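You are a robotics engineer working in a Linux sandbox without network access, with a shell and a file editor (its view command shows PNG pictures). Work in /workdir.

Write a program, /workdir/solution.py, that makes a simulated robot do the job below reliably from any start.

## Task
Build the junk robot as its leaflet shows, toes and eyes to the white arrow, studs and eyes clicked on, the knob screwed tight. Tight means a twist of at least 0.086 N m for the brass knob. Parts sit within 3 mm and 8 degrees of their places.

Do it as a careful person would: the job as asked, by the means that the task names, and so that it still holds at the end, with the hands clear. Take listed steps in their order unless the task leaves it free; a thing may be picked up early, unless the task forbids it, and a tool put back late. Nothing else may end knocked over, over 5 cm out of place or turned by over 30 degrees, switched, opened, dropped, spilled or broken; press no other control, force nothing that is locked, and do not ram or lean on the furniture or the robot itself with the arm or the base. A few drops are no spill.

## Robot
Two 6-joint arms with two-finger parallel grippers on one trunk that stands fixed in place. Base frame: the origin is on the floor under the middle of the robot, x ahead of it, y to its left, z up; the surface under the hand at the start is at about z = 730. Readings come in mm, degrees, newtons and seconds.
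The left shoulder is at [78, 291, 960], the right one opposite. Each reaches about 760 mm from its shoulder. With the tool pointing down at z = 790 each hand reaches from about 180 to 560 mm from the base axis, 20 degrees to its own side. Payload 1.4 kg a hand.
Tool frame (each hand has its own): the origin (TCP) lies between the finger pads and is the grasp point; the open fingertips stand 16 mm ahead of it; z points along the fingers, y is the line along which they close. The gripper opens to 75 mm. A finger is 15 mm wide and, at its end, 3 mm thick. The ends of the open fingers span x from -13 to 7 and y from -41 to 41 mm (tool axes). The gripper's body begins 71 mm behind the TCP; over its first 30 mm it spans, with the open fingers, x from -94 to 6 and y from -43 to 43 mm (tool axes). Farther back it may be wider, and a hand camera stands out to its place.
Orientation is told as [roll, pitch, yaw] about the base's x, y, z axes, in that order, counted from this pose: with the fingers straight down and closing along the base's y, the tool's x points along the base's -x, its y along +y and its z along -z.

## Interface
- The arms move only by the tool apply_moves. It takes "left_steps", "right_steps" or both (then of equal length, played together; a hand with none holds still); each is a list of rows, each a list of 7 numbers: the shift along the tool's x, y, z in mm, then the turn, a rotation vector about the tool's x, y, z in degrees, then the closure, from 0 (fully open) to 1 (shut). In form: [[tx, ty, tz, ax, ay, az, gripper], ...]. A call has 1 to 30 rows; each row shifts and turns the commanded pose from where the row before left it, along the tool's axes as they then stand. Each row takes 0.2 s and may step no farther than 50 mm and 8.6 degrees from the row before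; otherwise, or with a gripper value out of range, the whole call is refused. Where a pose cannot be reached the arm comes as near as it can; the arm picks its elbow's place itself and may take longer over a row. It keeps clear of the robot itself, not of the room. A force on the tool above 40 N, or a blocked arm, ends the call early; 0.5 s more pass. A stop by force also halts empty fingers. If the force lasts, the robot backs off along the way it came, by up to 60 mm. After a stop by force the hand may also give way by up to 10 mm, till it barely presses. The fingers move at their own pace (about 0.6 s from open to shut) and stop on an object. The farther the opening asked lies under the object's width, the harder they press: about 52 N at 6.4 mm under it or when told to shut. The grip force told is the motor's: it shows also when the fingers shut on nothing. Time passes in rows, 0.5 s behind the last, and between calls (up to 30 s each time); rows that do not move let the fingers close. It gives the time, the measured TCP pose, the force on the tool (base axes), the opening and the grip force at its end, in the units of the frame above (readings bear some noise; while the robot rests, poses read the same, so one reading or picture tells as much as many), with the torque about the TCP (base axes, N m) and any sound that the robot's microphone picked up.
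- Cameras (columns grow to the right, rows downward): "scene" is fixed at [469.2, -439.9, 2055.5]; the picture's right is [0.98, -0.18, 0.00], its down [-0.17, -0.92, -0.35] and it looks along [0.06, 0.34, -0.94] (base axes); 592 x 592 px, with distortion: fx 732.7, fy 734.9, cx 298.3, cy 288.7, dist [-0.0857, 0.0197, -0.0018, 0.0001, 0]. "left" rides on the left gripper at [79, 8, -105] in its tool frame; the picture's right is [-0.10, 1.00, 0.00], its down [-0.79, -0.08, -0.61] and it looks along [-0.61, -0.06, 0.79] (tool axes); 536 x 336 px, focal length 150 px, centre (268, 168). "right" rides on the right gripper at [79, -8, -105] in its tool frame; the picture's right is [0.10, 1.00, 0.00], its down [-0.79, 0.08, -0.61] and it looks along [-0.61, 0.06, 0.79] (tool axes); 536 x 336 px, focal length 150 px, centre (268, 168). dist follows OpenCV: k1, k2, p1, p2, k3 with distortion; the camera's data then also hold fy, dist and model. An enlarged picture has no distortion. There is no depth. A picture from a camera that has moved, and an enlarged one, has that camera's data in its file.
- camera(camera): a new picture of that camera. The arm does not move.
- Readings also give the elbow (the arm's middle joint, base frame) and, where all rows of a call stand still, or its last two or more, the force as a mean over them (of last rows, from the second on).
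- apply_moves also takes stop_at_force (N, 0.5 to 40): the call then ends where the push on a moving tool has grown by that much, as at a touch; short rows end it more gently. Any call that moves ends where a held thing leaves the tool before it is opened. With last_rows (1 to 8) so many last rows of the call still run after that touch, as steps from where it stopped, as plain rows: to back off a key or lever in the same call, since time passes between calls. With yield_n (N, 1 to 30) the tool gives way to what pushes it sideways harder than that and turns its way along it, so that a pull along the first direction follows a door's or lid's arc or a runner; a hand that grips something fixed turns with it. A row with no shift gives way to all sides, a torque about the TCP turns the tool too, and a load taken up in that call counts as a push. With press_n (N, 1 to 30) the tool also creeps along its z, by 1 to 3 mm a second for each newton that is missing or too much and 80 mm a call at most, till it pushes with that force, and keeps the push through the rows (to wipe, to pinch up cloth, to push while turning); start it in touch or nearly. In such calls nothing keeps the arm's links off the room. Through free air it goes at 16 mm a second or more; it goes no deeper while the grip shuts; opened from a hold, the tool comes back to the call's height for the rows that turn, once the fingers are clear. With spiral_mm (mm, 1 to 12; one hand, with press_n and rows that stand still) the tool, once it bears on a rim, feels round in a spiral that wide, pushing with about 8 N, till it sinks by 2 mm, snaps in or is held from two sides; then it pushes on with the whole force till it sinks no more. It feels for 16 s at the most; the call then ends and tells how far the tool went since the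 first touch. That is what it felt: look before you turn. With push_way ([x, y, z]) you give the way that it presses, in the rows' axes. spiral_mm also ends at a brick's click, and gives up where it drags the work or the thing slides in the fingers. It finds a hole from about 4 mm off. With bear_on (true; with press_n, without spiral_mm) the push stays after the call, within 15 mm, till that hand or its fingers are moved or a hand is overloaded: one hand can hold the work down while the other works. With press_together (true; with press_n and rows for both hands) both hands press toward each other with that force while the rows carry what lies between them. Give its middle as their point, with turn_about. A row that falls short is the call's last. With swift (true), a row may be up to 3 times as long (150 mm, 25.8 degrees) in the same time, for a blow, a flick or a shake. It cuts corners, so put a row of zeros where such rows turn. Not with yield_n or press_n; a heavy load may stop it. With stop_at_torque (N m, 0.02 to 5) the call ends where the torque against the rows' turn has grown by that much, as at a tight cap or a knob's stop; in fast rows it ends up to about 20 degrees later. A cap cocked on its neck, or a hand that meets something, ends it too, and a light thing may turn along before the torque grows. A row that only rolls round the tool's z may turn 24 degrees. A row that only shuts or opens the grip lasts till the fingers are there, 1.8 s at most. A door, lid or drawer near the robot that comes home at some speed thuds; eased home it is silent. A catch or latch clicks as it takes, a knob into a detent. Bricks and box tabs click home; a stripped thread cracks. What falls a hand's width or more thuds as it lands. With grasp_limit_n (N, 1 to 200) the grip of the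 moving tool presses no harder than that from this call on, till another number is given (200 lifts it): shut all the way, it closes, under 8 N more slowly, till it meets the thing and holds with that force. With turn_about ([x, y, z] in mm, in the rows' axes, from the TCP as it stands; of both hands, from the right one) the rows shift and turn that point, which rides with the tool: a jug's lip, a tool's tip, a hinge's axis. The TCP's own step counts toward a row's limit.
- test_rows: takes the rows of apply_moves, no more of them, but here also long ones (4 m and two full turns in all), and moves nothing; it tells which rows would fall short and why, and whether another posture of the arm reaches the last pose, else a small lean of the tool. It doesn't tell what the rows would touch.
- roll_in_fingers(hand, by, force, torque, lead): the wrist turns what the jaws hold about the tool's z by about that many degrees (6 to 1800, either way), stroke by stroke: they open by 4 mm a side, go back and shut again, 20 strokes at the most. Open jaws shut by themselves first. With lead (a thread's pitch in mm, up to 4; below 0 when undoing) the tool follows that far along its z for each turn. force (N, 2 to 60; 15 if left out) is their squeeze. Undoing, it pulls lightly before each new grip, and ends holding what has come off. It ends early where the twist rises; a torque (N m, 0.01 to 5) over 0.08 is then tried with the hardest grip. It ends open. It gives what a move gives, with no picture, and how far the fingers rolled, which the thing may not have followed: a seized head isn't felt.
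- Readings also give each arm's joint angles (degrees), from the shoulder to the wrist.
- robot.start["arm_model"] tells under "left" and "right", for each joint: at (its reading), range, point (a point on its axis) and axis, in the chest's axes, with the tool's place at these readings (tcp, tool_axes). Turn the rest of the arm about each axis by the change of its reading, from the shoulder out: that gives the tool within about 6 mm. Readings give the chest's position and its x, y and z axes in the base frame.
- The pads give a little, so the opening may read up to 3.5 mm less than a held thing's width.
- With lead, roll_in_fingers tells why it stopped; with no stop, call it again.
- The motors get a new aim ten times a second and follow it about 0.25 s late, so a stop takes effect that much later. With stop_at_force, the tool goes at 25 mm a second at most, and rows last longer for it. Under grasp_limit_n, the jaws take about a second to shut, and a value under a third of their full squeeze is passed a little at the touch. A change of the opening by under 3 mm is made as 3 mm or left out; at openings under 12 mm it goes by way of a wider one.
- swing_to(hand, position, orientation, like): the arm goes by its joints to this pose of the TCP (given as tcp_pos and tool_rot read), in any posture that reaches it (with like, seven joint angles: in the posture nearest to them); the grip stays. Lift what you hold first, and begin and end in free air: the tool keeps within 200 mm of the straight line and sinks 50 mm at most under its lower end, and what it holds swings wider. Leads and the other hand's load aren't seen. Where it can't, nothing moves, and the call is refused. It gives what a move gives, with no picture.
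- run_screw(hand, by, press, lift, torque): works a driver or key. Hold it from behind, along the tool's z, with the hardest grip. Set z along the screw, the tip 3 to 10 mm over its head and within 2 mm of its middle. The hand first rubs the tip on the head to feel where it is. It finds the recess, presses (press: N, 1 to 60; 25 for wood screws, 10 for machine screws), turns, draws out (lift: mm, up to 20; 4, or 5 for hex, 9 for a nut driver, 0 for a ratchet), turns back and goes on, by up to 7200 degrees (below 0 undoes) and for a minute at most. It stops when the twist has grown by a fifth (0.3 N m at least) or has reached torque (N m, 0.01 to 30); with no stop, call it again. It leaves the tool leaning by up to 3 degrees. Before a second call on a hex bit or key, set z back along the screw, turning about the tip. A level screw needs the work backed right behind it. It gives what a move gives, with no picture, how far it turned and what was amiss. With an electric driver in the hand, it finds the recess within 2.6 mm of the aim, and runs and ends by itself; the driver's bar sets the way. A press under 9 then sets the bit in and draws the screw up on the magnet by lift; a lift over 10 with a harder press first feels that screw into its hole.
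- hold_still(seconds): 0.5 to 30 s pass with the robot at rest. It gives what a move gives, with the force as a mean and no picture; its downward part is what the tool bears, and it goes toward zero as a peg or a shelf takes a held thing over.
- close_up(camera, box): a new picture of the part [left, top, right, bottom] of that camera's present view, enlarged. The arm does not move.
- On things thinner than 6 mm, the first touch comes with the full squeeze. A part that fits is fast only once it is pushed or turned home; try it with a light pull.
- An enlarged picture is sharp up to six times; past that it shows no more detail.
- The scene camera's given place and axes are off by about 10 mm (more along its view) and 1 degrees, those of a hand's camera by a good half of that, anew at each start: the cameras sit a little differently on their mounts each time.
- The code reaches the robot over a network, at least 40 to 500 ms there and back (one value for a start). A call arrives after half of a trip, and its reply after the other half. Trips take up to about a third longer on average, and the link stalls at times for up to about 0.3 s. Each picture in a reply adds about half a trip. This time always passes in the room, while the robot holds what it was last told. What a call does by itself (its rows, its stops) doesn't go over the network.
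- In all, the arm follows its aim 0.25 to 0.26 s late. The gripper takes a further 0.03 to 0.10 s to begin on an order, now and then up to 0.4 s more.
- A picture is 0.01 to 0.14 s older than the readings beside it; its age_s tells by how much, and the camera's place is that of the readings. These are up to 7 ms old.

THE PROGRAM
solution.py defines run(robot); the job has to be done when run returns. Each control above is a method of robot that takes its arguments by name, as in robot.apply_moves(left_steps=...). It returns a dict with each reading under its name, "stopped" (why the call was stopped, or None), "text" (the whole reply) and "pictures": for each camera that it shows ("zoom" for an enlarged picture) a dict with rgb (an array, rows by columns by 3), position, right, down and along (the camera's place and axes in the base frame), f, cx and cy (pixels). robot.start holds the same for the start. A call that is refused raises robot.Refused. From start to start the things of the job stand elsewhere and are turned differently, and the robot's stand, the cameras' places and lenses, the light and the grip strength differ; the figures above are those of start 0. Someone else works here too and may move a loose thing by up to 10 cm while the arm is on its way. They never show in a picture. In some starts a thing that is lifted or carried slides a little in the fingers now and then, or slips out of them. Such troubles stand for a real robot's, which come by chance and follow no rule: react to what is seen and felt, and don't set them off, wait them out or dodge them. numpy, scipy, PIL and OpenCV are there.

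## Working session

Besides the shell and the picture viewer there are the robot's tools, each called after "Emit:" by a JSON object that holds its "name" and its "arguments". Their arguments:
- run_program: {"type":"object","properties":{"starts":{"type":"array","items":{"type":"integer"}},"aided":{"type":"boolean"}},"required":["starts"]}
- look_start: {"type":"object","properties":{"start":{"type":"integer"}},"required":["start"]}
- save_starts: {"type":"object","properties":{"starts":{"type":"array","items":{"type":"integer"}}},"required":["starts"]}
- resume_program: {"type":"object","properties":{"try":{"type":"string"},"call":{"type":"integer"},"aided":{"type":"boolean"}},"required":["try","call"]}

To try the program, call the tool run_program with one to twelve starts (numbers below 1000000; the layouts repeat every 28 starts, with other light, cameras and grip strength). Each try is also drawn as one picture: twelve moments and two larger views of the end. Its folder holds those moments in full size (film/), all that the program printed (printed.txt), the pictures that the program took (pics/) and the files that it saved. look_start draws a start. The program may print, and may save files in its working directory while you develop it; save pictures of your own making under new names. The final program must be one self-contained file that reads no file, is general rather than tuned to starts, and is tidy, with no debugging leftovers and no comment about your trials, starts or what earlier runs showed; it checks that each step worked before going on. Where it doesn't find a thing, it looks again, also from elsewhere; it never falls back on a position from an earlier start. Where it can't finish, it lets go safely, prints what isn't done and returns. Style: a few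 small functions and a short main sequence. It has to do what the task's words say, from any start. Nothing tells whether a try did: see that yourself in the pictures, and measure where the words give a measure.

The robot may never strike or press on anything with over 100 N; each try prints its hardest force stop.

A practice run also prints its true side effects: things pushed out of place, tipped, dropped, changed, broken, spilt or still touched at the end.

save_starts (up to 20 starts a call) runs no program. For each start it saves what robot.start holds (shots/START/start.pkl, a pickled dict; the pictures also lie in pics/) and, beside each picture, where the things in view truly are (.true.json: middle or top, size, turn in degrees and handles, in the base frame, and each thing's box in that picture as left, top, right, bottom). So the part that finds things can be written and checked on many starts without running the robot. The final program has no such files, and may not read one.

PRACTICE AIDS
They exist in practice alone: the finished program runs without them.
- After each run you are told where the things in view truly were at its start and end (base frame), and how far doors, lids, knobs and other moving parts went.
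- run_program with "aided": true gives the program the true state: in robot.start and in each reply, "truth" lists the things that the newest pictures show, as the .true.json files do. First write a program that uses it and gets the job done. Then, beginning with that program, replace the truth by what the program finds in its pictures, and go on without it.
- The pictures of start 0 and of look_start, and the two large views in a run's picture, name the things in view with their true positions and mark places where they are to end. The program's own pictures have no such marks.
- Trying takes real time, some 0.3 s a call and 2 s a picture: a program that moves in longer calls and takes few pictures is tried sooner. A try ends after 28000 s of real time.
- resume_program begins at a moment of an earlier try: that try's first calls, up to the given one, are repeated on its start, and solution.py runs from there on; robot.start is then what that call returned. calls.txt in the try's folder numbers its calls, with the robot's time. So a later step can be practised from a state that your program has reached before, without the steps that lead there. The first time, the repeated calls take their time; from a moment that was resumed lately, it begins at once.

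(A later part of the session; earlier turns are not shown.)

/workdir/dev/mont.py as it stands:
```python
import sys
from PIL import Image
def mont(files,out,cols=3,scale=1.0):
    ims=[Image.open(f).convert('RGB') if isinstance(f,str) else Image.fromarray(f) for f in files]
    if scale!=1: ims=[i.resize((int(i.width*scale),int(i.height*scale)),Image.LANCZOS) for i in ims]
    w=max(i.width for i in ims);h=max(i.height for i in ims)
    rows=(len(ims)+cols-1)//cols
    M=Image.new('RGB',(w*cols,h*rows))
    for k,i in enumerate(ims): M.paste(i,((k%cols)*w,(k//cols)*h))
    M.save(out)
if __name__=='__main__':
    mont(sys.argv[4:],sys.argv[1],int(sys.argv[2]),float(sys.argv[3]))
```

```bash
cd /workdir && cat runs/003_start0/printed.txt | cut -c1-200 | grep -v '^left_\|^right_\|^chest' | head -45; ls runs/003_start0/pics | grep png | tr '\n' ' '; python3 dev/mont.py tmp/a.png 3 1 $(ls runs/003_start0/pics/*.png | tail -9)
```

```text
/workdir/runs/003_start0 2
bench 0.14101791381835938
[0, 0, 0, 0, 0, 0, 0]x1 0.49 0.9 [306.3, -128.8, 1005.1] [0.5, 0.2, 1.0] [0.1, -1.0, -0.2] 75.0 [30.4, 14.6, 0.0, 82.4, 82.9, 89.5, 29.4] None []
clock: 0.9
right joints allow a turn about the tool's z of: [90.0, -150.0]
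['stopped', 'text', 'clock', 'left_tcp_pos', 'left_tool_rot', 'left_contact_force', 'left_mean force', 'left_moment', 'left_finger_gap', 'left_grasp_force', 'left_joint angles', 'left_elbow', 'right_t
[0, 0, 20, 0, 0, 0, 0]x6 1.01 2.8 [304.1, -129.3, 893.4] [0.4, 0.4, 1.0] [0.5, 0.0, 1.1] 75.0 [30.5, 16.8, 0.0, 105.3, 58.0, 89.5, 29.5] None []
[0, 0, 0, 0, 0, 0, 0]x1 0.54 3.6 [307.5, -127.2, 892.5] [0.9, -0.5, 1.0] [0.6, 0.3, 1.7] 75.0 [30.5, 16.8, 0.0, 105.4, 57.0, 89.5, 29.5] None []
[0, 0, 0, 0, 0, 0, 0]x1 0.53 4.5 [307.4, -127.3, 892.5] [0.9, -0.5, 1.0] [-0.4, 0.4, 0.7] 75.0 [30.5, 16.8, 0.0, 105.4, 57.0, 89.5, 29.5] None []
[0, 1, 0, 0, 0, 0, 0]x1 0.47 5.3 [307.1, -126.4, 892.5] [0.9, -0.5, 1.1] [-0.7, -0.6, 1.3] 75.0 [30.7, 16.8, 0.0, 105.4, 57.0, 89.5, 29.5] None []
[0, 1, 0, 0, 0, 0, 0]x1 0.75 6.2 [306.9, -126.2, 892.4] [0.9, -0.4, 1.1] [-0.2, 0.3, 1.6] 75.0 [30.7, 16.8, 0.0, 105.4, 57.0, 89.5, 29.6] None []
[0, 1, 0, 0, 0, 0, 0]x1 0.46 7.0 [306.8, -126.0, 892.3] [0.9, -0.4, 1.2] [-0.5, 0.0, 1.0] 75.0 [30.8, 16.8, 0.0, 105.4, 57.0, 89.5, 29.6] None []
[0, 1, 0, 0, 0, 0, 0]x1 0.54 7.9 [306.1, -126.2, 890.7] [0.7, -0.2, 1.2] [-1.3, -0.6, 0.8] 75.0 [30.8, 17.1, 0.0, 105.4, 57.0, 89.5, 29.6] None []
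[0, 1, 0, 0, 0, 0, 0]x1 0.49 8.7 [306.0, -126.1, 890.7] [0.7, -0.1, 1.2] [-0.5, -0.6, 0.7] 75.0 [30.8, 17.1, 0.0, 105.4, 57.0, 89.5, 29.6] None []
[0, 1, 0, 0, 0, 0, 0]x1 0.56 9.6 [305.5, -125.3, 890.1] [0.7, -0.1, 1.4] [-1.5, -1.6, 0.0] 75.0 [31.0, 17.2, 0.0, 105.4, 57.0, 89.5, 29.6] None []
[0, 1, 0, 0, 0, 0, 0]x1 0.50 10.4 [305.0, -124.7, 889.4] [0.6, 0.1, 1.4] [-1.0, -1.5, 0.0] 75.0 [31.1, 17.4, 0.0, 105.4, 57.0, 89.5, 29.7] None []
[0, 1, 0, 0, 0, 0, 0]x1 0.83 11.3 [304.2, -124.2, 888.6] [0.5, 0.2, 1.4] [-1.8, -2.5, 0.2] 75.0 [31.3, 17.6, 0.0, 105.4, 57.0, 89.5, 29.9] None []
[0, -1, 0, 0, 0, 0, 0]x1 0.47 12.1 [304.2, -124.1, 888.7] [0.5, 0.2, 1.4] [-0.6, -1.3, 0.0] 75.0 [31.3, 17.6, 0.0, 105.4, 57.0, 89.5, 29.9] None []
[0, -1, 0, 0, 0, 0, 0]x1 0.48 12.9 [304.2, -124.1, 888.7] [0.5, 0.2, 1.4] [-1.7, -1.6, -0.4] 75.0 [31.3, 17.6, 0.0, 105.4, 57.0, 89.5, 29.9] None []
[0, -1, 0, 0, 0, 0, 0]x1 0.49 13.8 [304.4, -124.2, 888.6] [0.5, 0.2, 1.4] [-0.2, -0.9, 0.4] 75.0 [31.2, 17.6, 0.0, 105.4, 57.0, 89.5, 29.9] None []
[0, -1, 0, 0, 0, 0, 0]x1 0.52 14.6 [304.7, -124.4, 888.6] [0.5, 0.2, 1.3] [-0.7, 0.4, 1.6] 75.0 [31.2, 17.6, 0.0, 105.4, 56.9, 89.5, 29.9] None []
[0, -1, 0, 0, 0, 0, 0]x1 0.49 15.4 [305.0, -124.9, 888.6] [0.5, 0.2, 1.2] [-0.1, -0.3, 0.1] 75.0 [31.1, 17.6, 0.0, 105.4, 56.9, 89.5, 29.9] None []
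[0, -1, 0, 0, 0, 0, 0]x1 0.50 16.3 [305.3, -125.1, 888.5] [0.5, 0.2, 1.2] [0.3, 0.0, 1.1] 75.0 [31.0, 17.6, 0.0, 105.4, 56.9, 89.5, 29.9] None []
[0, -1, 0, 0, 0, 0, 0]x1 0.87 17.1 [305.7, -125.3, 888.5] [0.5, 0.1, 1.1] [1.4, 1.1, 0.6] 75.0 [31.0, 17.6, 0.0, 105.4, 56.8, 89.5, 29.8] None []
[0, -1, 0, 0, 0, 0, 0]x1 0.53 17.9 [305.7, -125.5, 888.5] [0.5, 0.1, 1.1] [2.1, 0.7, 0.2] 75.0 [30.9, 17.6, 0.0, 105.4, 56.8, 89.5, 29.8] None []
[0, 0, -1, 0, 0, 0, 0]x1 0.52 18.8 [305.7, -125.5, 888.5] [0.5, 0.1, 1.1] [1.2, 1.2, 1.4] 75.0 [30.9, 17.6, 0.0, 105.4, 56.8, 89.5, 29.8] None []
[0, 0, -1, 0, 0, 0, 0]x1 0.56 19.6 [305.6, -125.7, 888.5] [0.5, 0.1, 1.1] [0.9, 0.0, 1.3] 75.0 [30.9, 17.6, 0.0, 105.4, 56.9, 89.5, 29.8] None []
[0, 0, -1, 0, 0, 0, 0]x1 0.54 20.5 [305.6, -125.8, 888.5] [0.5, 0.2, 1.1] [-0.1, 0.2, 0.3] 75.0 [30.9, 17.6, 0.0, 105.4, 56.9, 89.5, 29.8] None []
[0, 0, -1, 0, 0, 0, 0]x1 0.56 21.3 [305.5, -126.1, 888.5] [0.5, 0.2, 1.1] [0.1, -0.4, -0.4] 75.0 [30.9, 17.6, 0.0, 105.4, 56.9, 89.5, 29.8] None []
[0, 0, -1, 0, 0, 0, 0]x1 0.83 22.1 [305.3, -126.2, 888.6] [0.5, 0.2, 1.1] [-0.7, 0.4, 0.0] 75.0 [30.9, 17.6, 0.0, 105.4, 57.0, 89.5, 29.8] None []
[0, 0, -1, 0, 0, 0, 0]x1 0.55 23.0 [305.2, -126.3, 888.7] [0.5, 0.3, 1.1] [-0.2, 0.3, -0.4] 75.0 [30.9, 17.6, 0.0, 105.4, 57.0, 89.5, 29.8] None []
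[0, 0, -1, 0, 0, 0, 0]x1 0.42 23.8 [305.2, -126.4, 888.8] [0.5, 0.3, 1.1] [0.0, 0.1, -0.2] 75.0 [30.9, 17.6, 0.0, 105.4, 57.1, 89.5, 29.8] None []
[0, 0, -1, 0, 0, 0, 0]x1 0.44 24.6 [305.0, -126.5, 889.0] [0.4, 0.4, 1.1] [-0.8, -0.5, -0.6] 75.0 [30.9, 17.5, 0.0, 105.4, 57.2, 89.5, 29.8] None []
[1, 0, 0, 0, 0, 0, 0]x1 0.45 25.5 [305.0, -126.4, 889.1] [0.4, 0.4, 1.1] [0.4, 0.3, -1.4] 75.0 [30.9, 17.5, 0.0, 105.4, 57.2, 89.5, 29.8] None []
[1, 0, 0, 0, 0, 0, 0]x1 0.51 26.3 [305.0, -126.4, 889.2] [0.4, 0.3, 1.1] [1.0, 0.8, -0.4] 75.0 [30.9, 17.5, 0.0, 105.4, 57.2, 89.5, 29.8] None []
[1, 0, 0, 0, 0, 0, 0]x1 0.48 27.2 [305.0, -126.4, 889.2] [0.4, 0.3, 1.1] [1.6, 0.5, -0.3] 75.0 [30.9, 17.5, 0.0, 105.4, 57.2, 89.5, 29.8] None []
[1, 0, 0, 0, 0, 0, 0]x1 0.72 28.0 [304.8, -126.2, 889.3] [0.4, 0.3, 1.1] [1.9, 1.6, 0.0] 75.0 [30.9, 17.5, 0.0, 105.4, 57.2, 89.5, 29.8] None []
[1, 0, 0, 0, 0, 0, 0]x1 0.46 28.9 [304.8, -126.2, 889.3] [0.4, 0.3, 1.1] [2.2, 1.8, -0.1] 75.0 [30.9, 17.5, 0.0, 105.4, 57.2, 89.5, 29.8] None []
[1, 0, 0, 0, 0, 0, 0]x1 0.48 29.7 [304.1, -125.8, 889.4] [0.4, 0.3, 1.2] [2.4, 2.0, -0.2] 75.0 [31.0, 17.5, 0.0, 105.4, 57.2, 89.5, 29.8] None []
[0, 0, 0, 0, 0, 0, 0]x1 0.48 30.5 [303.9, -125.7, 889.4] [0.4, 0.3, 1.2] [2.8, 1.8, -0.3] 75.0 [31.1, 17.4, 0.0, 105.4, 57.2, 89.5, 29.9] None []
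zoom 0.6941142082214355 2.97 times; it has an f, cx and cy of its own ['stopped', 'text', '2.97 times; it has an f, cx and cy of its own', 'truth', 'pictures'] (336, 536, 3)
[0, 0, 0, 0, 0, 0, 0.3]x1 0.63 31.8 [303.6, -125.6, 889.3] [0.4, 0.3, 1.2] [3.5, 1.7, 1.1] 53.1 [31.1, 17.4, 0.0, 105.4, 57.2, 89.5, 29.8] None []
zoom 0.5214762687683105 2.97 times; it has an f, cx and cy of its own ['stopped', 'text', '2.97 times; it has an f, cx and cy of its own', 'truth', 'pictures'] (336, 536, 3)
[0, 0, 0, 0, 0, 0, 0.6]x1 0.64 33.0 [303.6, -125.7, 889.3] [0.4, 0.4, 1.2] [3.2, 1.9, -0.6] 30.0 [31.1, 17.4, 0.0, 105.5, 57.2, 89.5, 29.9] None []
zoom 0.7495772838592529 2.97 times; it has an f, cx and cy of its own ['stopped', 'text', '2.97 times; it has an f, cx and cy of its own', 'truth', 'pictures'] (336, 536, 3)
000_left.png 000_right.png 000_scene.png 041_zoom.png 043_zoom.png 046_zoom.png 048_zoom.png 050_zoom.png 051_zoom.png 052_zoom.png 053_right.png 059_scene.png 
```

View /workdir/tmp/a.png

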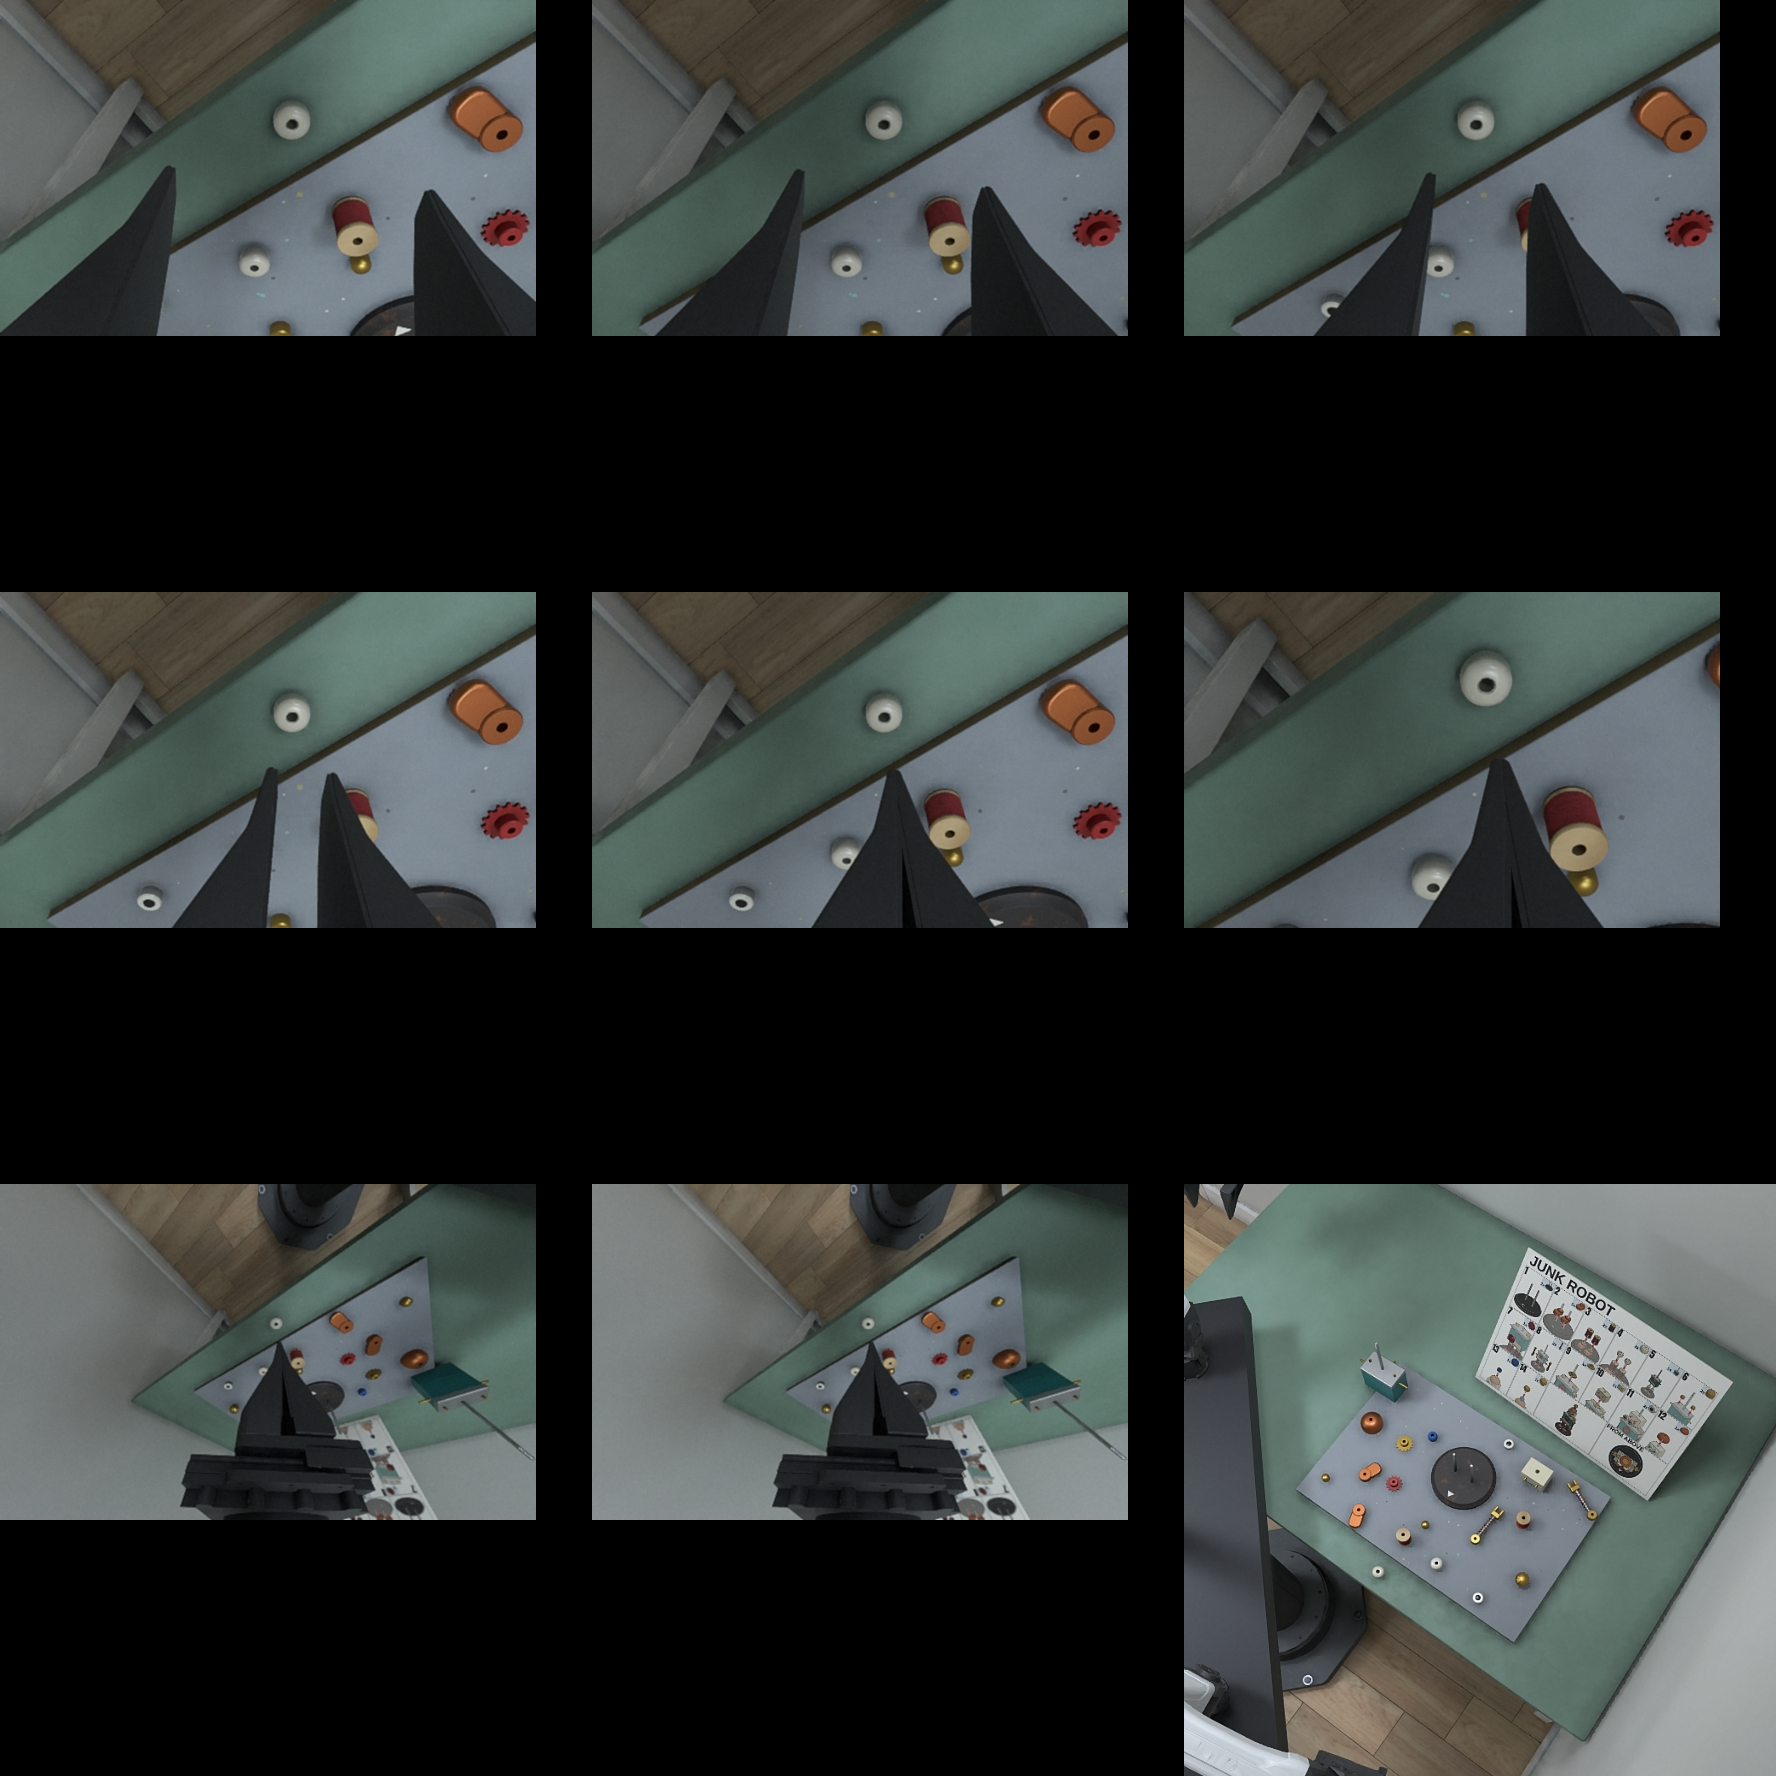

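```bash
cd /workdir && cat > dev/kin.py <<'EOF'
import numpy as np
from scipy.spatial.transform import Rotation as Rot
DOWN=np.diag([-1.,1,-1])
def rotv(v):
    a=np.linalg.norm(v)
    if a<1e-12: return np.eye(3)
    x,y,z=np.asarray(v)/a
    K=np.array([[0,-z,y],[z,0,-x],[-y,x,0]])
    return np.eye(3)+np.sin(a)*K+(1-np.cos(a))*K@K
def logr(R): return Rot.from_matrix(R).as_rotvec()
def pose(R=np.eye(3),p=(0,0,0)):
    T=np.eye(4);T[:3,:3]=R;T[:3,3]=p;return T
def inv(T): return pose(T[:3,:3].T,-T[:3,:3].T@T[:3,3])
def rpy2R(r): return Rot.from_euler('xyz',r,degrees=True).as_matrix()@DOWN
def R2rpy(R): return Rot.from_matrix(R@DOWN).as_euler('xyz',degrees=True)
def readT(r,s): return pose(rpy2R(r[s+'_tool_rot']),r[s+'_tcp_pos'])
IDX=[0,1,3,4,5,6]
class Kin:
    def __init__(s,start,side):
        m=start['arm_model'][side]
        s.q0=np.radians(m['at'])[IDX]
        s.lim=np.radians(m['range'])[IDX]
        s.pt=np.array(m['point'])[IDX]+[0,0,960]
        s.ax=np.array(m['axis'])[IDX]; s.ax/=np.linalg.norm(s.ax,axis=1)[:,None]
        s.T0=pose(Rot.from_matrix(np.array(m['tool_axes']).T).as_matrix(),np.array(m['tcp'])+[0,0,960])
    def chain(s,q):
        T=np.eye(4);P=[];A=[]
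        for j in range(6):
            P.append(T[:3,:3]@s.pt[j]+T[:3,3]);A.append(T[:3,:3]@s.ax[j])
            R=rotv(s.ax[j]*(q[j]-s.q0[j]))
            T=T@pose(R,s.pt[j]-R@s.pt[j])
        return T@s.T0,np.array(P),np.array(A)
    def fk(s,q): return s.chain(q)[0]
    def jac(s,q):
        T,P,A=s.chain(q)
        return T,np.vstack([np.cross(A,T[:3,3]-P).T,A.T])
    def ik(s,G,q):
        q=np.array(q,float)
        for i in range(60):
            T,J=s.jac(q)
            e=np.r_[G[:3,3]-T[:3,3],logr(G[:3,:3]@T[:3,:3].T)]
            d=np.linalg.solve(J,e); d*=min(1,0.3/max(1e-9,abs(d).max()))
            q+=d
            if abs(d).max()<1e-7: break
        return q
    def readq(s,r,side):
        q=np.radians(r[side+'_joint angles'])[IDX]
        G=readT(r,side);T,J=s.jac(q)
        e=np.r_[G[:3,3]-T[:3,3],logr(G[:3,:3]@T[:3,:3].T)]
        W=np.r_[[1/.08]*3,[1/np.radians(.04)]*3]
        A=np.vstack([J*W[:,None],np.eye(6)/np.radians(.035)])
        return q+np.linalg.lstsq(A,np.r_[e*W,np.zeros(6)],rcond=None)[0]
def row(A,B,g):
    D=inv(A)@B
    return [*map(float,D[:3,3]),*map(float,np.degrees(logr(D[:3,:3]))),g]
EOF
cat > solution.py <<'EOF'
import sys,pickle; sys.path.insert(0,'/workdir/dev')
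from kin import *
def run(robot):
    S=('left','right'); K={s:Kin(robot.start,s) for s in S}
    C={'left':pose(rpy2R([0,0,-10]),[400,250,980]),'right':pose(rpy2R([0,0,20]),[480,-80,860])}
    Q={}
    for s in S:
        r=robot.swing_to(hand=s,position=C[s][:3,3].tolist(),orientation=R2rpy(C[s][:3,:3]).tolist())
        Q[s]=K[s].ik(C[s],K[s].q0)
    log=[]
    def go(tag,ds):
        rows={}
        for s in S:
            rows[s+'_steps']=[]
            for d in ds:
                T=K[s].fk(Q[s]+np.radians(d)); rows[s+'_steps'].append(row(C[s],T,0)); C[s]=T
        r=robot.apply_moves(**rows)
        log.append((tag,ds,{k:v for k,v in r.items() if k not in('pictures','truth')}))
    for i in range(3): go('still',[0,0,0])
    for d in list(np.arange(0,-2.5,-.1))+list(np.arange(-2.5,2.5,.1)): go('ramp',[d,d,d])
    for i in range(3): go('still',[d,d,d])
    for d in (-3,0,3,0,-3,0,3,0,-2,0,2,0,-1.5,0,1.5,0): go('step',[d]); go('still',[d,d,d])
    for c in (0,.2,.4,.6,0,-.3):
        go('dither',[c+a*(-1)**i for i,a in enumerate(np.linspace(2,0,20))]+[c,c])
    pickle.dump((log,Q,{k:v for k,v in robot.start.items() if k!='pictures'}),open('log.pkl','wb'))
EOF
```

```text
(no output)
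```

Emit:
{"name": "run_program", "arguments": {"starts": [0,1,2], "aided": true}}

```text
start 0: the program crashed; ended at 104 s after 84 calls; force stops 0; side effects: none; picture: runs/004_start0/film.png
truly, at the start (base frame, mm): iron stand middle [527.0, 32.0, 791.0], turned -45.0 degrees; copper shoe middle [354.0, 74.0, 748.0], turned 114.0 degrees; red cotton reel middle [620.0, -73.0, 758.0], turned -46.0 degrees; china bead middle [343.0, -118.0, 737.0], turned -143.0 degrees; copper shoe middle [319.0, -8.0, 748.0], turned -26.0 degrees; red cotton reel middle [400.0, -66.0, 758.0], turned 38.0 degrees; china bead middle [450.0, -124.0, 749.0], turned -87.0 degrees; tea tin middle [414.0, 258.0, 824.0], turned 136.0 degrees; spring arm middle [553.0, -69.0, 748.0], turned 131.0 degrees; spring arm middle [739.0, -52.0, 748.0], turned -161.0 degrees; red cog middle [395.0, 45.0, 748.0], turned 138.0 degrees; collar cog middle [426.0, 122.0, 748.0], turned -45.0 degrees; spice tin middle [660.0, 7.0, 760.0], turned -45.0 degrees; bell dome middle [370.0, 175.0, 753.0], turned -45.0 degrees; blue bead middle [482.0, 124.0, 749.0], turned -31.0 degrees; shoulder stud middle [269.0, 78.0, 748.0], turned -45.0 degrees
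truly, at the end (base frame, mm): iron stand middle [527.0, 32.0, 791.0], turned -45.0 degrees; copper shoe middle [354.0, 74.0, 748.0], turned 114.0 degrees; red cotton reel middle [620.0, -73.0, 758.0], turned -46.0 degrees; china bead middle [343.0, -118.0, 737.0], turned -143.0 degrees; copper shoe middle [319.0, -8.0, 748.0], turned -26.0 degrees; red cotton reel middle [400.0, -66.0, 758.0], turned 38.0 degrees; china bead middle [450.0, -124.0, 749.0], turned -87.0 degrees; tea tin middle [414.0, 258.0, 824.0], turned 136.0 degrees; spring arm middle [553.0, -69.0, 748.0], turned 131.0 degrees; spring arm middle [739.0, -52.0, 748.0], turned -161.0 degrees; red cog middle [395.0, 45.0, 748.0], turned 138.0 degrees; collar cog middle [426.0, 122.0, 748.0], turned -45.0 degrees; spice tin middle [660.0, 7.0, 760.0], turned -45.0 degrees; bell dome middle [370.0, 175.0, 753.0], turned -45.0 degrees; blue bead middle [482.0, 124.0, 749.0], turned -31.0 degrees; shoulder stud middle [269.0, 78.0, 748.0], turned -45.0 degrees
Traceback (most recent call last):
  File "solution.py", line 22, in run
    for d in (-3,0,3,0,-3,0,3,0,-2,0,2,0,-1.5,0,1.5,0): go('step',[d]); go('still',[d,d,d])
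                                                        ~~^^^^^^^^^^^^
  File "solution.py", line 17, in go
    r=robot.apply_moves(**rows)
Refused: row 1 steps farther than a row can; nothing moved

start 1: the program crashed; ended at 133 s after 84 calls; force stops 0; side effects: none; picture: runs/004_start1/film.png
truly, at the start (base frame, mm): iron stand middle [456.0, 103.0, 791.0], turned -45.0 degrees; copper shoe middle [550.0, 166.0, 748.0], turned 138.0 degrees; red cotton reel middle [238.0, 90.0, 758.0], turned 51.0 degrees; china bead middle [478.0, -51.0, 749.0], turned 33.0 degrees; copper shoe middle [327.0, -57.0, 747.0], turned 157.0 degrees; red cotton reel middle [495.0, 208.0, 758.0], turned -95.0 degrees; china bead middle [342.0, 83.0, 749.0], turned 34.0 degrees; tea tin middle [357.0, 313.0, 824.0], turned 129.0 degrees; spring arm middle [633.0, 27.0, 748.0], turned -45.0 degrees; spring arm middle [668.0, -8.0, 748.0], turned -45.0 degrees; red cog middle [262.0, 189.0, 748.0], turned 113.0 degrees; collar cog middle [411.0, 209.0, 748.0], turned 57.0 degrees; spice tin middle [589.0, 77.0, 760.0], turned -45.0 degrees; bell dome middle [299.0, 245.0, 753.0], turned -45.0 degrees; blue bead middle [255.0, 7.0, 740.0], turned 158.0 degrees; shoulder stud middle [384.0, 32.0, 748.0], turned 15.0 degrees
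truly, at the end (base frame, mm): iron stand middle [456.0, 103.0, 791.0], turned -45.0 degrees; copper shoe middle [550.0, 166.0, 748.0], turned 138.0 degrees; red cotton reel middle [238.0, 90.0, 758.0], turned 51.0 degrees; china bead middle [478.0, -51.0, 749.0], turned 33.0 degrees; copper shoe middle [327.0, -57.0, 747.0], turned 157.0 degrees; red cotton reel middle [495.0, 208.0, 758.0], turned -95.0 degrees; china bead middle [342.0, 83.0, 749.0], turned 34.0 degrees; tea tin middle [357.0, 313.0, 824.0], turned 129.0 degrees; spring arm middle [633.0, 27.0, 748.0], turned -45.0 degrees; spring arm middle [668.0, -8.0, 748.0], turned -45.0 degrees; red cog middle [262.0, 189.0, 748.0], turned 113.0 degrees; collar cog middle [411.0, 209.0, 748.0], turned 57.0 degrees; spice tin middle [589.0, 77.0, 760.0], turned -45.0 degrees; bell dome middle [299.0, 245.0, 753.0], turned -45.0 degrees; blue bead middle [255.0, 7.0, 740.0], turned 158.0 degrees; shoulder stud middle [384.0, 32.0, 748.0], turned 15.0 degrees
Traceback (most recent call last):
  File "solution.py", line 22, in run
    for d in (-3,0,3,0,-3,0,3,0,-2,0,2,0,-1.5,0,1.5,0): go('step',[d]); go('still',[d,d,d])
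                                                        ~~^^^^^^^^^^^^
  File "solution.py", line 17, in go
    r=robot.apply_moves(**rows)
Refused: row 1 steps farther than a row can; nothing moved

start 2: the program crashed; ended at 113 s after 84 calls; force stops 0; side effects: none; picture: runs/004_start2/film.png
truly, at the start (base frame, mm): iron stand middle [440.0, 114.0, 791.0], turned -46.0 degrees; copper shoe middle [432.0, -111.0, 748.0], turned 57.0 degrees; red cotton reel middle [327.0, 185.0, 758.0], turned 108.0 degrees; china bead middle [353.0, -54.0, 749.0], turned -89.0 degrees; copper shoe middle [311.0, -20.0, 748.0], turned -83.0 degrees; red cotton reel middle [462.0, -166.0, 758.0], turned 57.0 degrees; china bead middle [354.0, 35.0, 749.0], turned -70.0 degrees; tea tin middle [369.0, 293.0, 824.0], turned -46.0 degrees; spring arm middle [607.0, 14.0, 748.0], turned -45.0 degrees; spring arm middle [629.0, -60.0, 743.0], turned -8.0 degrees; red cog middle [326.0, 72.0, 748.0], turned -139.0 degrees; collar cog middle [452.0, -8.0, 748.0], turned 58.0 degrees; spice tin middle [572.0, 87.0, 760.0], turned -46.0 degrees; bell dome middle [285.0, 260.0, 753.0], turned -46.0 degrees; blue bead middle [259.0, 15.0, 749.0], turned 68.0 degrees; shoulder stud middle [236.0, 175.0, 748.0], turned 104.0 degrees
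truly, at the end (base frame, mm): iron stand middle [440.0, 114.0, 791.0], turned -46.0 degrees; copper shoe middle [432.0, -111.0, 748.0], turned 57.0 degrees; red cotton reel middle [327.0, 185.0, 758.0], turned 108.0 degrees; china bead middle [353.0, -54.0, 749.0], turned -89.0 degrees; copper shoe middle [311.0, -20.0, 748.0], turned -83.0 degrees; red cotton reel middle [462.0, -166.0, 758.0], turned 57.0 degrees; china bead middle [354.0, 35.0, 749.0], turned -70.0 degrees; tea tin middle [369.0, 293.0, 824.0], turned -46.0 degrees; spring arm middle [607.0, 14.0, 748.0], turned -45.0 degrees; spring arm middle [629.0, -60.0, 743.0], turned -8.0 degrees; red cog middle [326.0, 72.0, 748.0], turned -139.0 degrees; collar cog middle [452.0, -8.0, 748.0], turned 58.0 degrees; spice tin middle [572.0, 87.0, 760.0], turned -46.0 degrees; bell dome middle [285.0, 260.0, 753.0], turned -46.0 degrees; blue bead middle [259.0, 15.0, 749.0], turned 68.0 degrees; shoulder stud middle [236.0, 175.0, 748.0], turned 104.0 degrees
Traceback (most recent call last):
  File "solution.py", line 22, in run
    for d in (-3,0,3,0,-3,0,3,0,-2,0,2,0,-1.5,0,1.5,0): go('step',[d]); go('still',[d,d,d])
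                                                        ~~^^^^^^^^^^^^
  File "solution.py", line 17, in go
    r=robot.apply_moves(**rows)
Refused: row 1 steps farther than a row can; nothing moved
```

```bash
cd /workdir; ls -l --time-style=full-iso runs/*/log.pkl
```

```text
ls: cannot access 'runs/*/log.pkl': No such file or directory
```

```bash
cd /workdir && ls -l --time-style=full-iso runs/004*/{solution.py,printed.txt} | cut -c 40-; python3 - <<'EOF'
s=open('solution.py').read()
s=s.replace("for d in (-3,0,3,0,-3,0,3,0,-2,0,2,0,-1.5,0,1.5,0): go('step',[d]); go('still',[d,d,d])",
"for e in (0,-3,0,3,0,-3,0,3,0,-2,0,2,0,-1.5,0,1.5,0): go('step',[(d+e)/2,e]); d=e; go('still',[d,d,d])")
s=s.replace("go('dither',[c+a*(-1)**i for i,a in enumerate(np.linspace(2,0,20))]+[c,c])","go('dither',[c+a*np.sin(np.pi/2*(i+1)) for i,a in enumerate(np.linspace(1.8,0,28))]+[c,c])")
open('solution.py','w').write(s)
EOF
```

```text
1 10:16:40.651233926 +0000 runs/004_start0/printed.txt
1 10:15:27.149809464 +0000 runs/004_start0/solution.py
1 10:16:58.975876503 +0000 runs/004_start1/printed.txt
1 10:15:27.740318246 +0000 runs/004_start1/solution.py
1 10:16:48.305810831 +0000 runs/004_start2/printed.txt
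1 10:15:26.456973319 +0000 runs/004_start2/solution.py
```

Emit:
{"name": "run_program", "arguments": {"starts": [0,1], "aided": true}}

```text
start 0: the program ran to its end; ended at 184 s after 123 calls; force stops 0; side effects: none; picture: runs/005_start0/film.png
truly, at the start (base frame, mm): iron stand middle [527.0, 32.0, 791.0], turned -45.0 degrees; copper shoe middle [354.0, 74.0, 748.0], turned 114.0 degrees; red cotton reel middle [620.0, -73.0, 758.0], turned -46.0 degrees; china bead middle [343.0, -118.0, 737.0], turned -143.0 degrees; copper shoe middle [319.0, -8.0, 748.0], turned -26.0 degrees; red cotton reel middle [400.0, -66.0, 758.0], turned 38.0 degrees; china bead middle [450.0, -124.0, 749.0], turned -87.0 degrees; tea tin middle [414.0, 258.0, 824.0], turned 136.0 degrees; spring arm middle [553.0, -69.0, 748.0], turned 131.0 degrees; spring arm middle [739.0, -52.0, 748.0], turned -161.0 degrees; red cog middle [395.0, 45.0, 748.0], turned 138.0 degrees; collar cog middle [426.0, 122.0, 748.0], turned -45.0 degrees; spice tin middle [660.0, 7.0, 760.0], turned -45.0 degrees; bell dome middle [370.0, 175.0, 753.0], turned -45.0 degrees; blue bead middle [482.0, 124.0, 749.0], turned -31.0 degrees; shoulder stud middle [269.0, 78.0, 748.0], turned -45.0 degrees
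truly, at the end (base frame, mm): iron stand middle [527.0, 32.0, 791.0], turned -45.0 degrees; copper shoe middle [354.0, 74.0, 748.0], turned 114.0 degrees; red cotton reel middle [620.0, -73.0, 758.0], turned -46.0 degrees; china bead middle [343.0, -118.0, 737.0], turned -143.0 degrees; copper shoe middle [319.0, -8.0, 748.0], turned -26.0 degrees; red cotton reel middle [400.0, -66.0, 758.0], turned 38.0 degrees; china bead middle [450.0, -124.0, 749.0], turned -87.0 degrees; tea tin middle [414.0, 258.0, 824.0], turned 136.0 degrees; spring arm middle [553.0, -69.0, 748.0], turned 131.0 degrees; spring arm middle [739.0, -52.0, 748.0], turned -161.0 degrees; red cog middle [395.0, 45.0, 748.0], turned 138.0 degrees; collar cog middle [426.0, 122.0, 748.0], turned -45.0 degrees; spice tin middle [660.0, 7.0, 760.0], turned -45.0 degrees; bell dome middle [370.0, 175.0, 753.0], turned -45.0 degrees; blue bead middle [482.0, 124.0, 749.0], turned -31.0 degrees; shoulder stud middle [269.0, 78.0, 748.0], turned -45.0 degrees

start 1: the program ran to its end; ended at 226 s after 123 calls; force stops 0; side effects: none; picture: runs/005_start1/film.png
truly, at the start (base frame, mm): iron stand middle [456.0, 103.0, 791.0], turned -45.0 degrees; copper shoe middle [550.0, 166.0, 748.0], turned 138.0 degrees; red cotton reel middle [238.0, 90.0, 758.0], turned 51.0 degrees; china bead middle [478.0, -51.0, 749.0], turned 33.0 degrees; copper shoe middle [327.0, -57.0, 747.0], turned 157.0 degrees; red cotton reel middle [495.0, 208.0, 758.0], turned -95.0 degrees; china bead middle [342.0, 83.0, 749.0], turned 34.0 degrees; tea tin middle [357.0, 313.0, 824.0], turned 129.0 degrees; spring arm middle [633.0, 27.0, 748.0], turned -45.0 degrees; spring arm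 middle [668.0, -8.0, 748.0], turned -45.0 degrees; red cog middle [262.0, 189.0, 748.0], turned 113.0 degrees; collar cog middle [411.0, 209.0, 748.0], turned 57.0 degrees; spice tin middle [589.0, 77.0, 760.0], turned -45.0 degrees; bell dome middle [299.0, 245.0, 753.0], turned -45.0 degrees; blue bead middle [255.0, 7.0, 740.0], turned 158.0 degrees; shoulder stud middle [384.0, 32.0, 748.0], turned 15.0 degrees
truly, at the end (base frame, mm): iron stand middle [456.0, 103.0, 791.0], turned -45.0 degrees; copper shoe middle [550.0, 166.0, 748.0], turned 138.0 degrees; red cotton reel middle [238.0, 90.0, 758.0], turned 51.0 degrees; china bead middle [478.0, -51.0, 749.0], turned 33.0 degrees; copper shoe middle [327.0, -57.0, 747.0], turned 157.0 degrees; red cotton reel middle [495.0, 208.0, 758.0], turned -95.0 degrees; china bead middle [342.0, 83.0, 749.0], turned 34.0 degrees; tea tin middle [357.0, 313.0, 824.0], turned 129.0 degrees; spring arm middle [633.0, 27.0, 748.0], turned -45.0 degrees; spring arm middle [668.0, -8.0, 748.0], turned -45.0 degrees; red cog middle [262.0, 189.0, 748.0], turned 113.0 degrees; collar cog middle [411.0, 209.0, 748.0], turned 57.0 degrees; spice tin middle [589.0, 77.0, 760.0], turned -45.0 degrees; bell dome middle [299.0, 245.0, 753.0], turned -45.0 degrees; blue bead middle [255.0, 7.0, 740.0], turned 158.0 degrees; shoulder stud middle [384.0, 32.0, 748.0], turned 15.0 degrees
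```

```bash
cd /workdir; ls -l --time-style=full-iso runs/*/log.pkl; python3 -c "import matplotlib" 
```

```text
-rw-r--r-- 1 agent agent 262571 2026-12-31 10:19:35.148144766 +0000 runs/005_start0/log.pkl
-rw-r--r-- 1 agent agent 262746 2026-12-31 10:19:56.284900424 +0000 runs/005_start1/log.pklTraceback (most recent call last):
  File "<string>", line 1, in <module>
    import matplotlib
ModuleNotFoundError: No module named 'matplotlib'
```

```bash
cd /workdir && cat > dev/plot.py <<'EOF'
import numpy as np, cv2
COL=[(200,0,0),(0,140,0),(0,0,220),(200,140,0),(160,0,160),(0,150,150),(0,0,0)]
def plot(series,title='',w=420,h=260,dots=True,lines=True):
    im=np.full((h,w,3),255,np.uint8)
    X=np.concatenate([np.asarray(s[0],float) for s in series]);Y=np.concatenate([np.asarray(s[1],float) for s in series])
    x0,x1,y0,y1=X.min(),X.max()+1e-9,Y.min(),Y.max()+1e-9
    f=lambda x,y:(int(40+(x-x0)/(x1-x0)*(w-50)),int(h-20-(y-y0)/(y1-y0)*(h-40)))
    for t in np.linspace(y0,y1,5):
        cv2.line(im,f(x0,t),f(x1,t),(225,225,225));cv2.putText(im,'%.3g'%t,(0,f(x0,t)[1]+4),0,.35,(0,0,0))
    for t in np.linspace(x0,x1,5): cv2.putText(im,'%.3g'%t,(f(t,y0)[0]-14,h-4),0,.35,(0,0,0))
    for k,(x,y) in enumerate(series):
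        P=[f(a,b) for a,b in zip(x,y)]
        if lines:
            for a,b in zip(P,P[1:]): cv2.line(im,a,b,COL[k%7],1,cv2.LINE_AA)
        if dots:
            for a in P: cv2.circle(im,a,2,COL[k%7],-1)
    cv2.putText(im,title,(45,12),0,.45,(0,0,0))
    return im
EOF
cat > dev/an1.py <<'EOF'
import pickle,sys
from kin import *; from plot import *; from mont import mont
np.set_printoptions(precision=2,suppress=True,linewidth=150)
ims=[]
D={}
for st in (0,1):
    log,Q,start=pickle.load(open(f'/workdir/runs/005_start{st}/log.pkl','rb'))
    for s in ('left','right'):
        K=Kin(start,s)
        q=np.degrees([K.readq(r,s)-Q[s] for t,d,r in log]); c=np.array([d[-1] for t,d,r in log])
        e=np.array([K.fk(K.readq(r,s))[:3,3]-r[s+'_tcp_pos'] for t,d,r in log]); 
        e2=np.degrees([K.readq(r,s)-np.radians(r[s+'_joint angles'])[IDX] for t,d,r in log])
        print(st,s,e.std(0),e2.mean(0),e2.std(0))
        D[st,s]=q-c[:,None]
for j in range(6):
    ims.append(plot([(np.arange(len(v)),v[:,j]) for v in D.values()],f'q-cmd j{j+1}',w=800,h=330))
mont(ims,'/workdir/tmp/a.png',2)
EOF
cd dev && python3 an1.py
```

```text
0 left [0.03 0.03 0.03] [ 0.01  0.   -0.01 -0.01 -0.    0.01] [0.03 0.03 0.02 0.02 0.02 0.02]
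0 right [0.04 0.02 0.02] [-0.01 -0.01 -0.    0.    0.   -0.01] [0.03 0.02 0.02 0.02 0.02 0.02]
1 left [0.04 0.03 0.03] [ 0.  0. -0. -0.  0.  0.] [0.03 0.03 0.03 0.02 0.02 0.02]
1 right [0.04 0.03 0.02] [-0.01 -0.   -0.    0.    0.    0.  ] [0.03 0.03 0.02 0.03 0.02 0.02]
```

View /workdir/tmp/a.png

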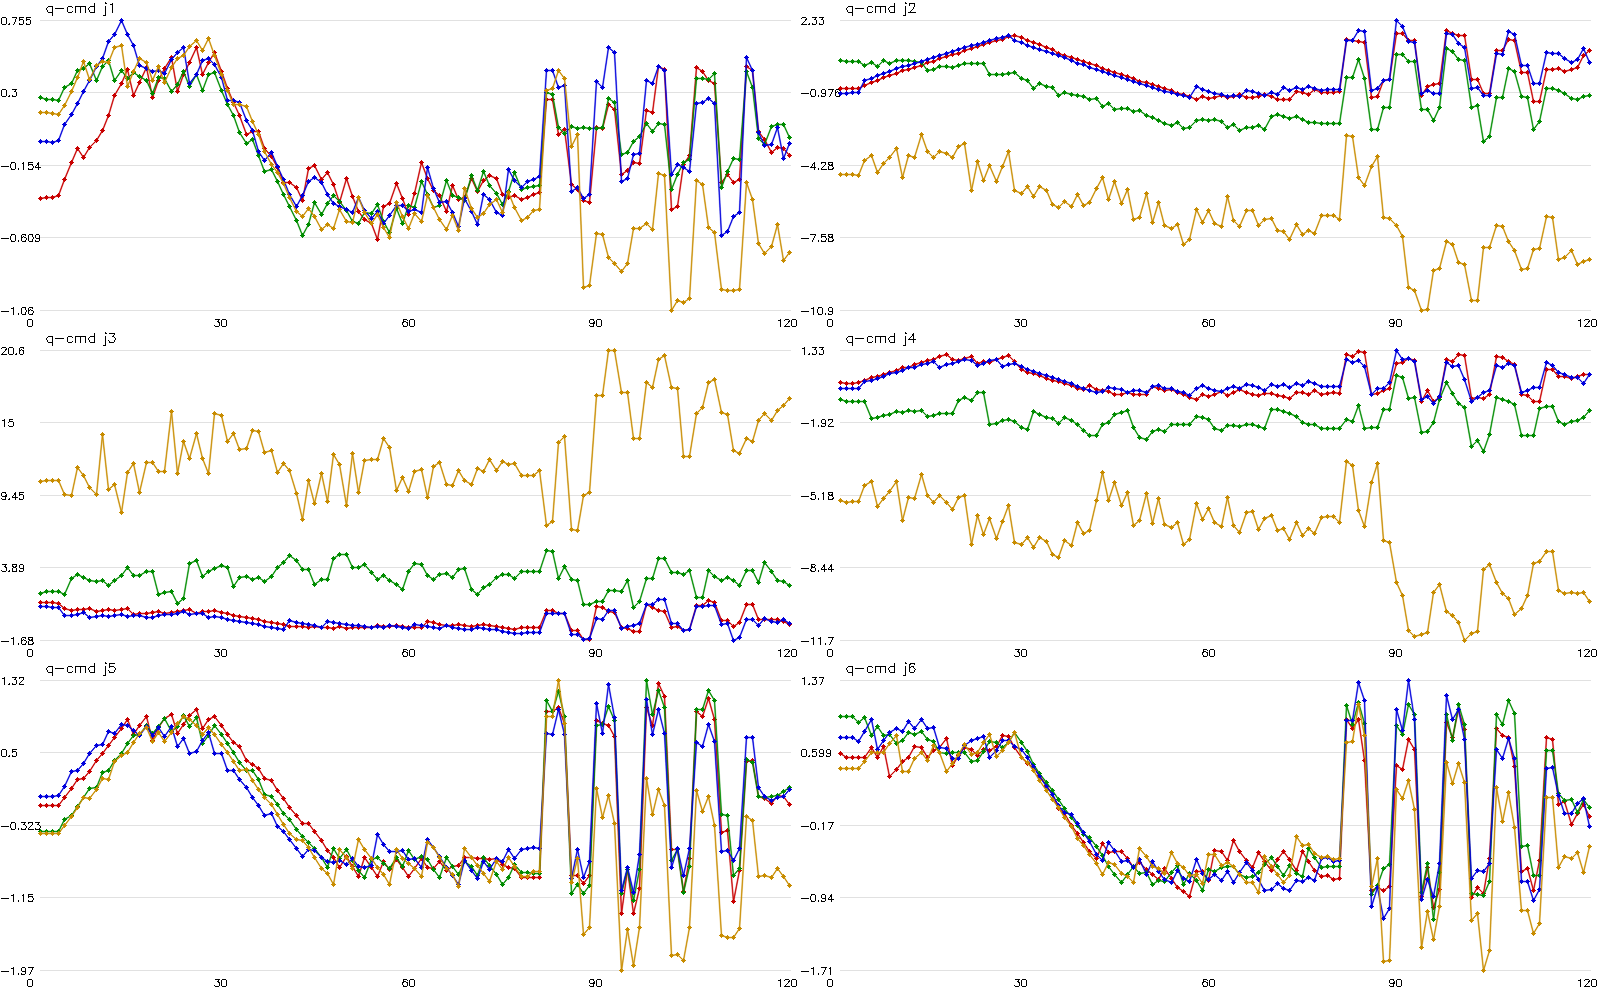

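```bash
cd /workdir && cat > dev/an1.py <<'EOF'
import pickle,sys
from kin import *; from plot import *; from mont import mont
np.set_printoptions(precision=2,suppress=True,linewidth=150)
ims=[]
D={};TQ={}
for st in (0,1):
    log,Q,start=pickle.load(open(f'/workdir/runs/005_start{st}/log.pkl','rb'))
    for s in ('left',):
        K=Kin(start,s)
        q=np.degrees([K.readq(r,s)-Q[s] for t,d,r in log]); c=np.array([d[-1] for t,d,r in log])
        D[st,s]=q
        TQ[st]=np.array([K.jac(K.readq(r,s))[1].T@np.r_[np.array(r.get(s+'_mean force',r[s+'_contact_force']))/1000,r[s+'_moment']] for t,d,r in log])
print(K.pt,K.ax,K.T0,np.degrees(K.q0))
T,P,A=K.chain(np.radians([0,0,90,0,90,0]));print(T,P,A,sep='\n')
K=Kin(start,'right');T,P,A=K.chain(np.radians([0,0,90,0,90,0]));print(T,P,A,sep='\n')
print(D[0,'left'][-6:]-c[-6:,None]);print(D[1,'left'][-6:]-c[-6:,None])
for j in range(6):
    ims.append(plot([(c[:81],v[:81,j]) for v in D.values()],f'q vs cmd j{j+1}',w=520,h=300))
for j in range(6):
    ims.append(plot([(v[:,j]-c,TQ[k[0]][:,j]) for k,v in D.items()],f'tau vs q-cmd j{j+1}',w=520,h=300,lines=False))
mont(ims,'/workdir/tmp/a.png',3)
EOF
cd dev && python3 an1.py
```

```text
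[[  60.   300.   919.1]
 [  79.3  294.6  960. ]
 [ 136.   278.7 1217.3]
 [ 378.3  210.8 1200.2]
 [ 416.4  200.1 1126.2]
 [ 378.4  210.8 1090.9]] [[ 0.    0.   -1.  ]
 [ 0.27  0.96  0.  ]
 [ 0.27  0.96  0.  ]
 [ 0.27  0.96  0.  ]
 [ 0.96 -0.27  0.  ]
 [-0.    0.    1.  ]] [[ -1.     0.01   0.   334.4 ]
 [  0.01   1.    -0.   211.1 ]
 [ -0.    -0.    -1.   959.8 ]
 [  0.     0.     0.     1.  ]] [15.65 12.9  94.77 72.3  89.98 15.15]
[[   0.      0.      1.    565.34]
 [   0.      1.     -0.    299.98]
 [  -1.      0.      0.   1240.03]
 [   0.      0.      0.      1.  ]]
[[  60.    300.    919.1 ]
 [  80.04  300.01  960.  ]
 [  80.    299.99 1223.95]
 [ 324.95  299.97 1284.04]
 [ 398.97  299.95 1323.57]
 [ 434.25  300.01 1284.08]]
[[ 0.  0. -1.]
 [ 0.  1.  0.]
 [ 0.  1. -0.]
 [ 0.  1. -0.]
 [-0.  0.  1.]
 [-1.  0. -0.]]
[[  -0.     -0.      1.    565.35]
 [  -0.      1.      0.   -299.94]
 [  -1.     -0.     -0.   1239.96]
 [   0.      0.      0.      1.  ]]
[[  60.   -300.    919.1 ]
 [  80.01 -299.94  960.  ]
 [  80.06 -299.96 1224.01]
 [ 325.03 -299.98 1283.97]
 [ 399.08 -300.01 1323.4 ]
 [ 434.33 -299.95 1283.94]]
[[ 0.  0.  1.]
 [-0.  1.  0.]
 [-0.  1.  0.]
 [-0.  1.  0.]
 [-0. -0. -1.]
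 [ 1.  0. -0.]]
[[ 0.06  0.11 -0.14  0.13 -0.    0.05]
 [ 0.   -0.   -0.13  0.14 -0.02  0.08]
 [-0.08  0.06 -0.09  0.03 -0.08 -0.17]
 [-0.05  0.15 -0.08  0.12  0.01 -0.05]
 [-0.05  0.71 -0.26  0.22  0.    0.05]
 [-0.1   0.95 -0.45  0.24 -0.09 -0.08]]
[[ 0.05  0.82 -0.6   0.31  0.1   0.14]
 [-0.03  0.58  0.01  0.24  0.   -0.05]
 [-0.03  0.4  -0.23  0.11 -0.04 -0.04]
 [ 0.08  0.52 -0.31  0.1  -0.01  0.06]
 [-0.12  1.04 -0.08 -0.17  0.    0.12]
 [-0.02  0.38 -0.43  0.23  0.08 -0.19]]
```

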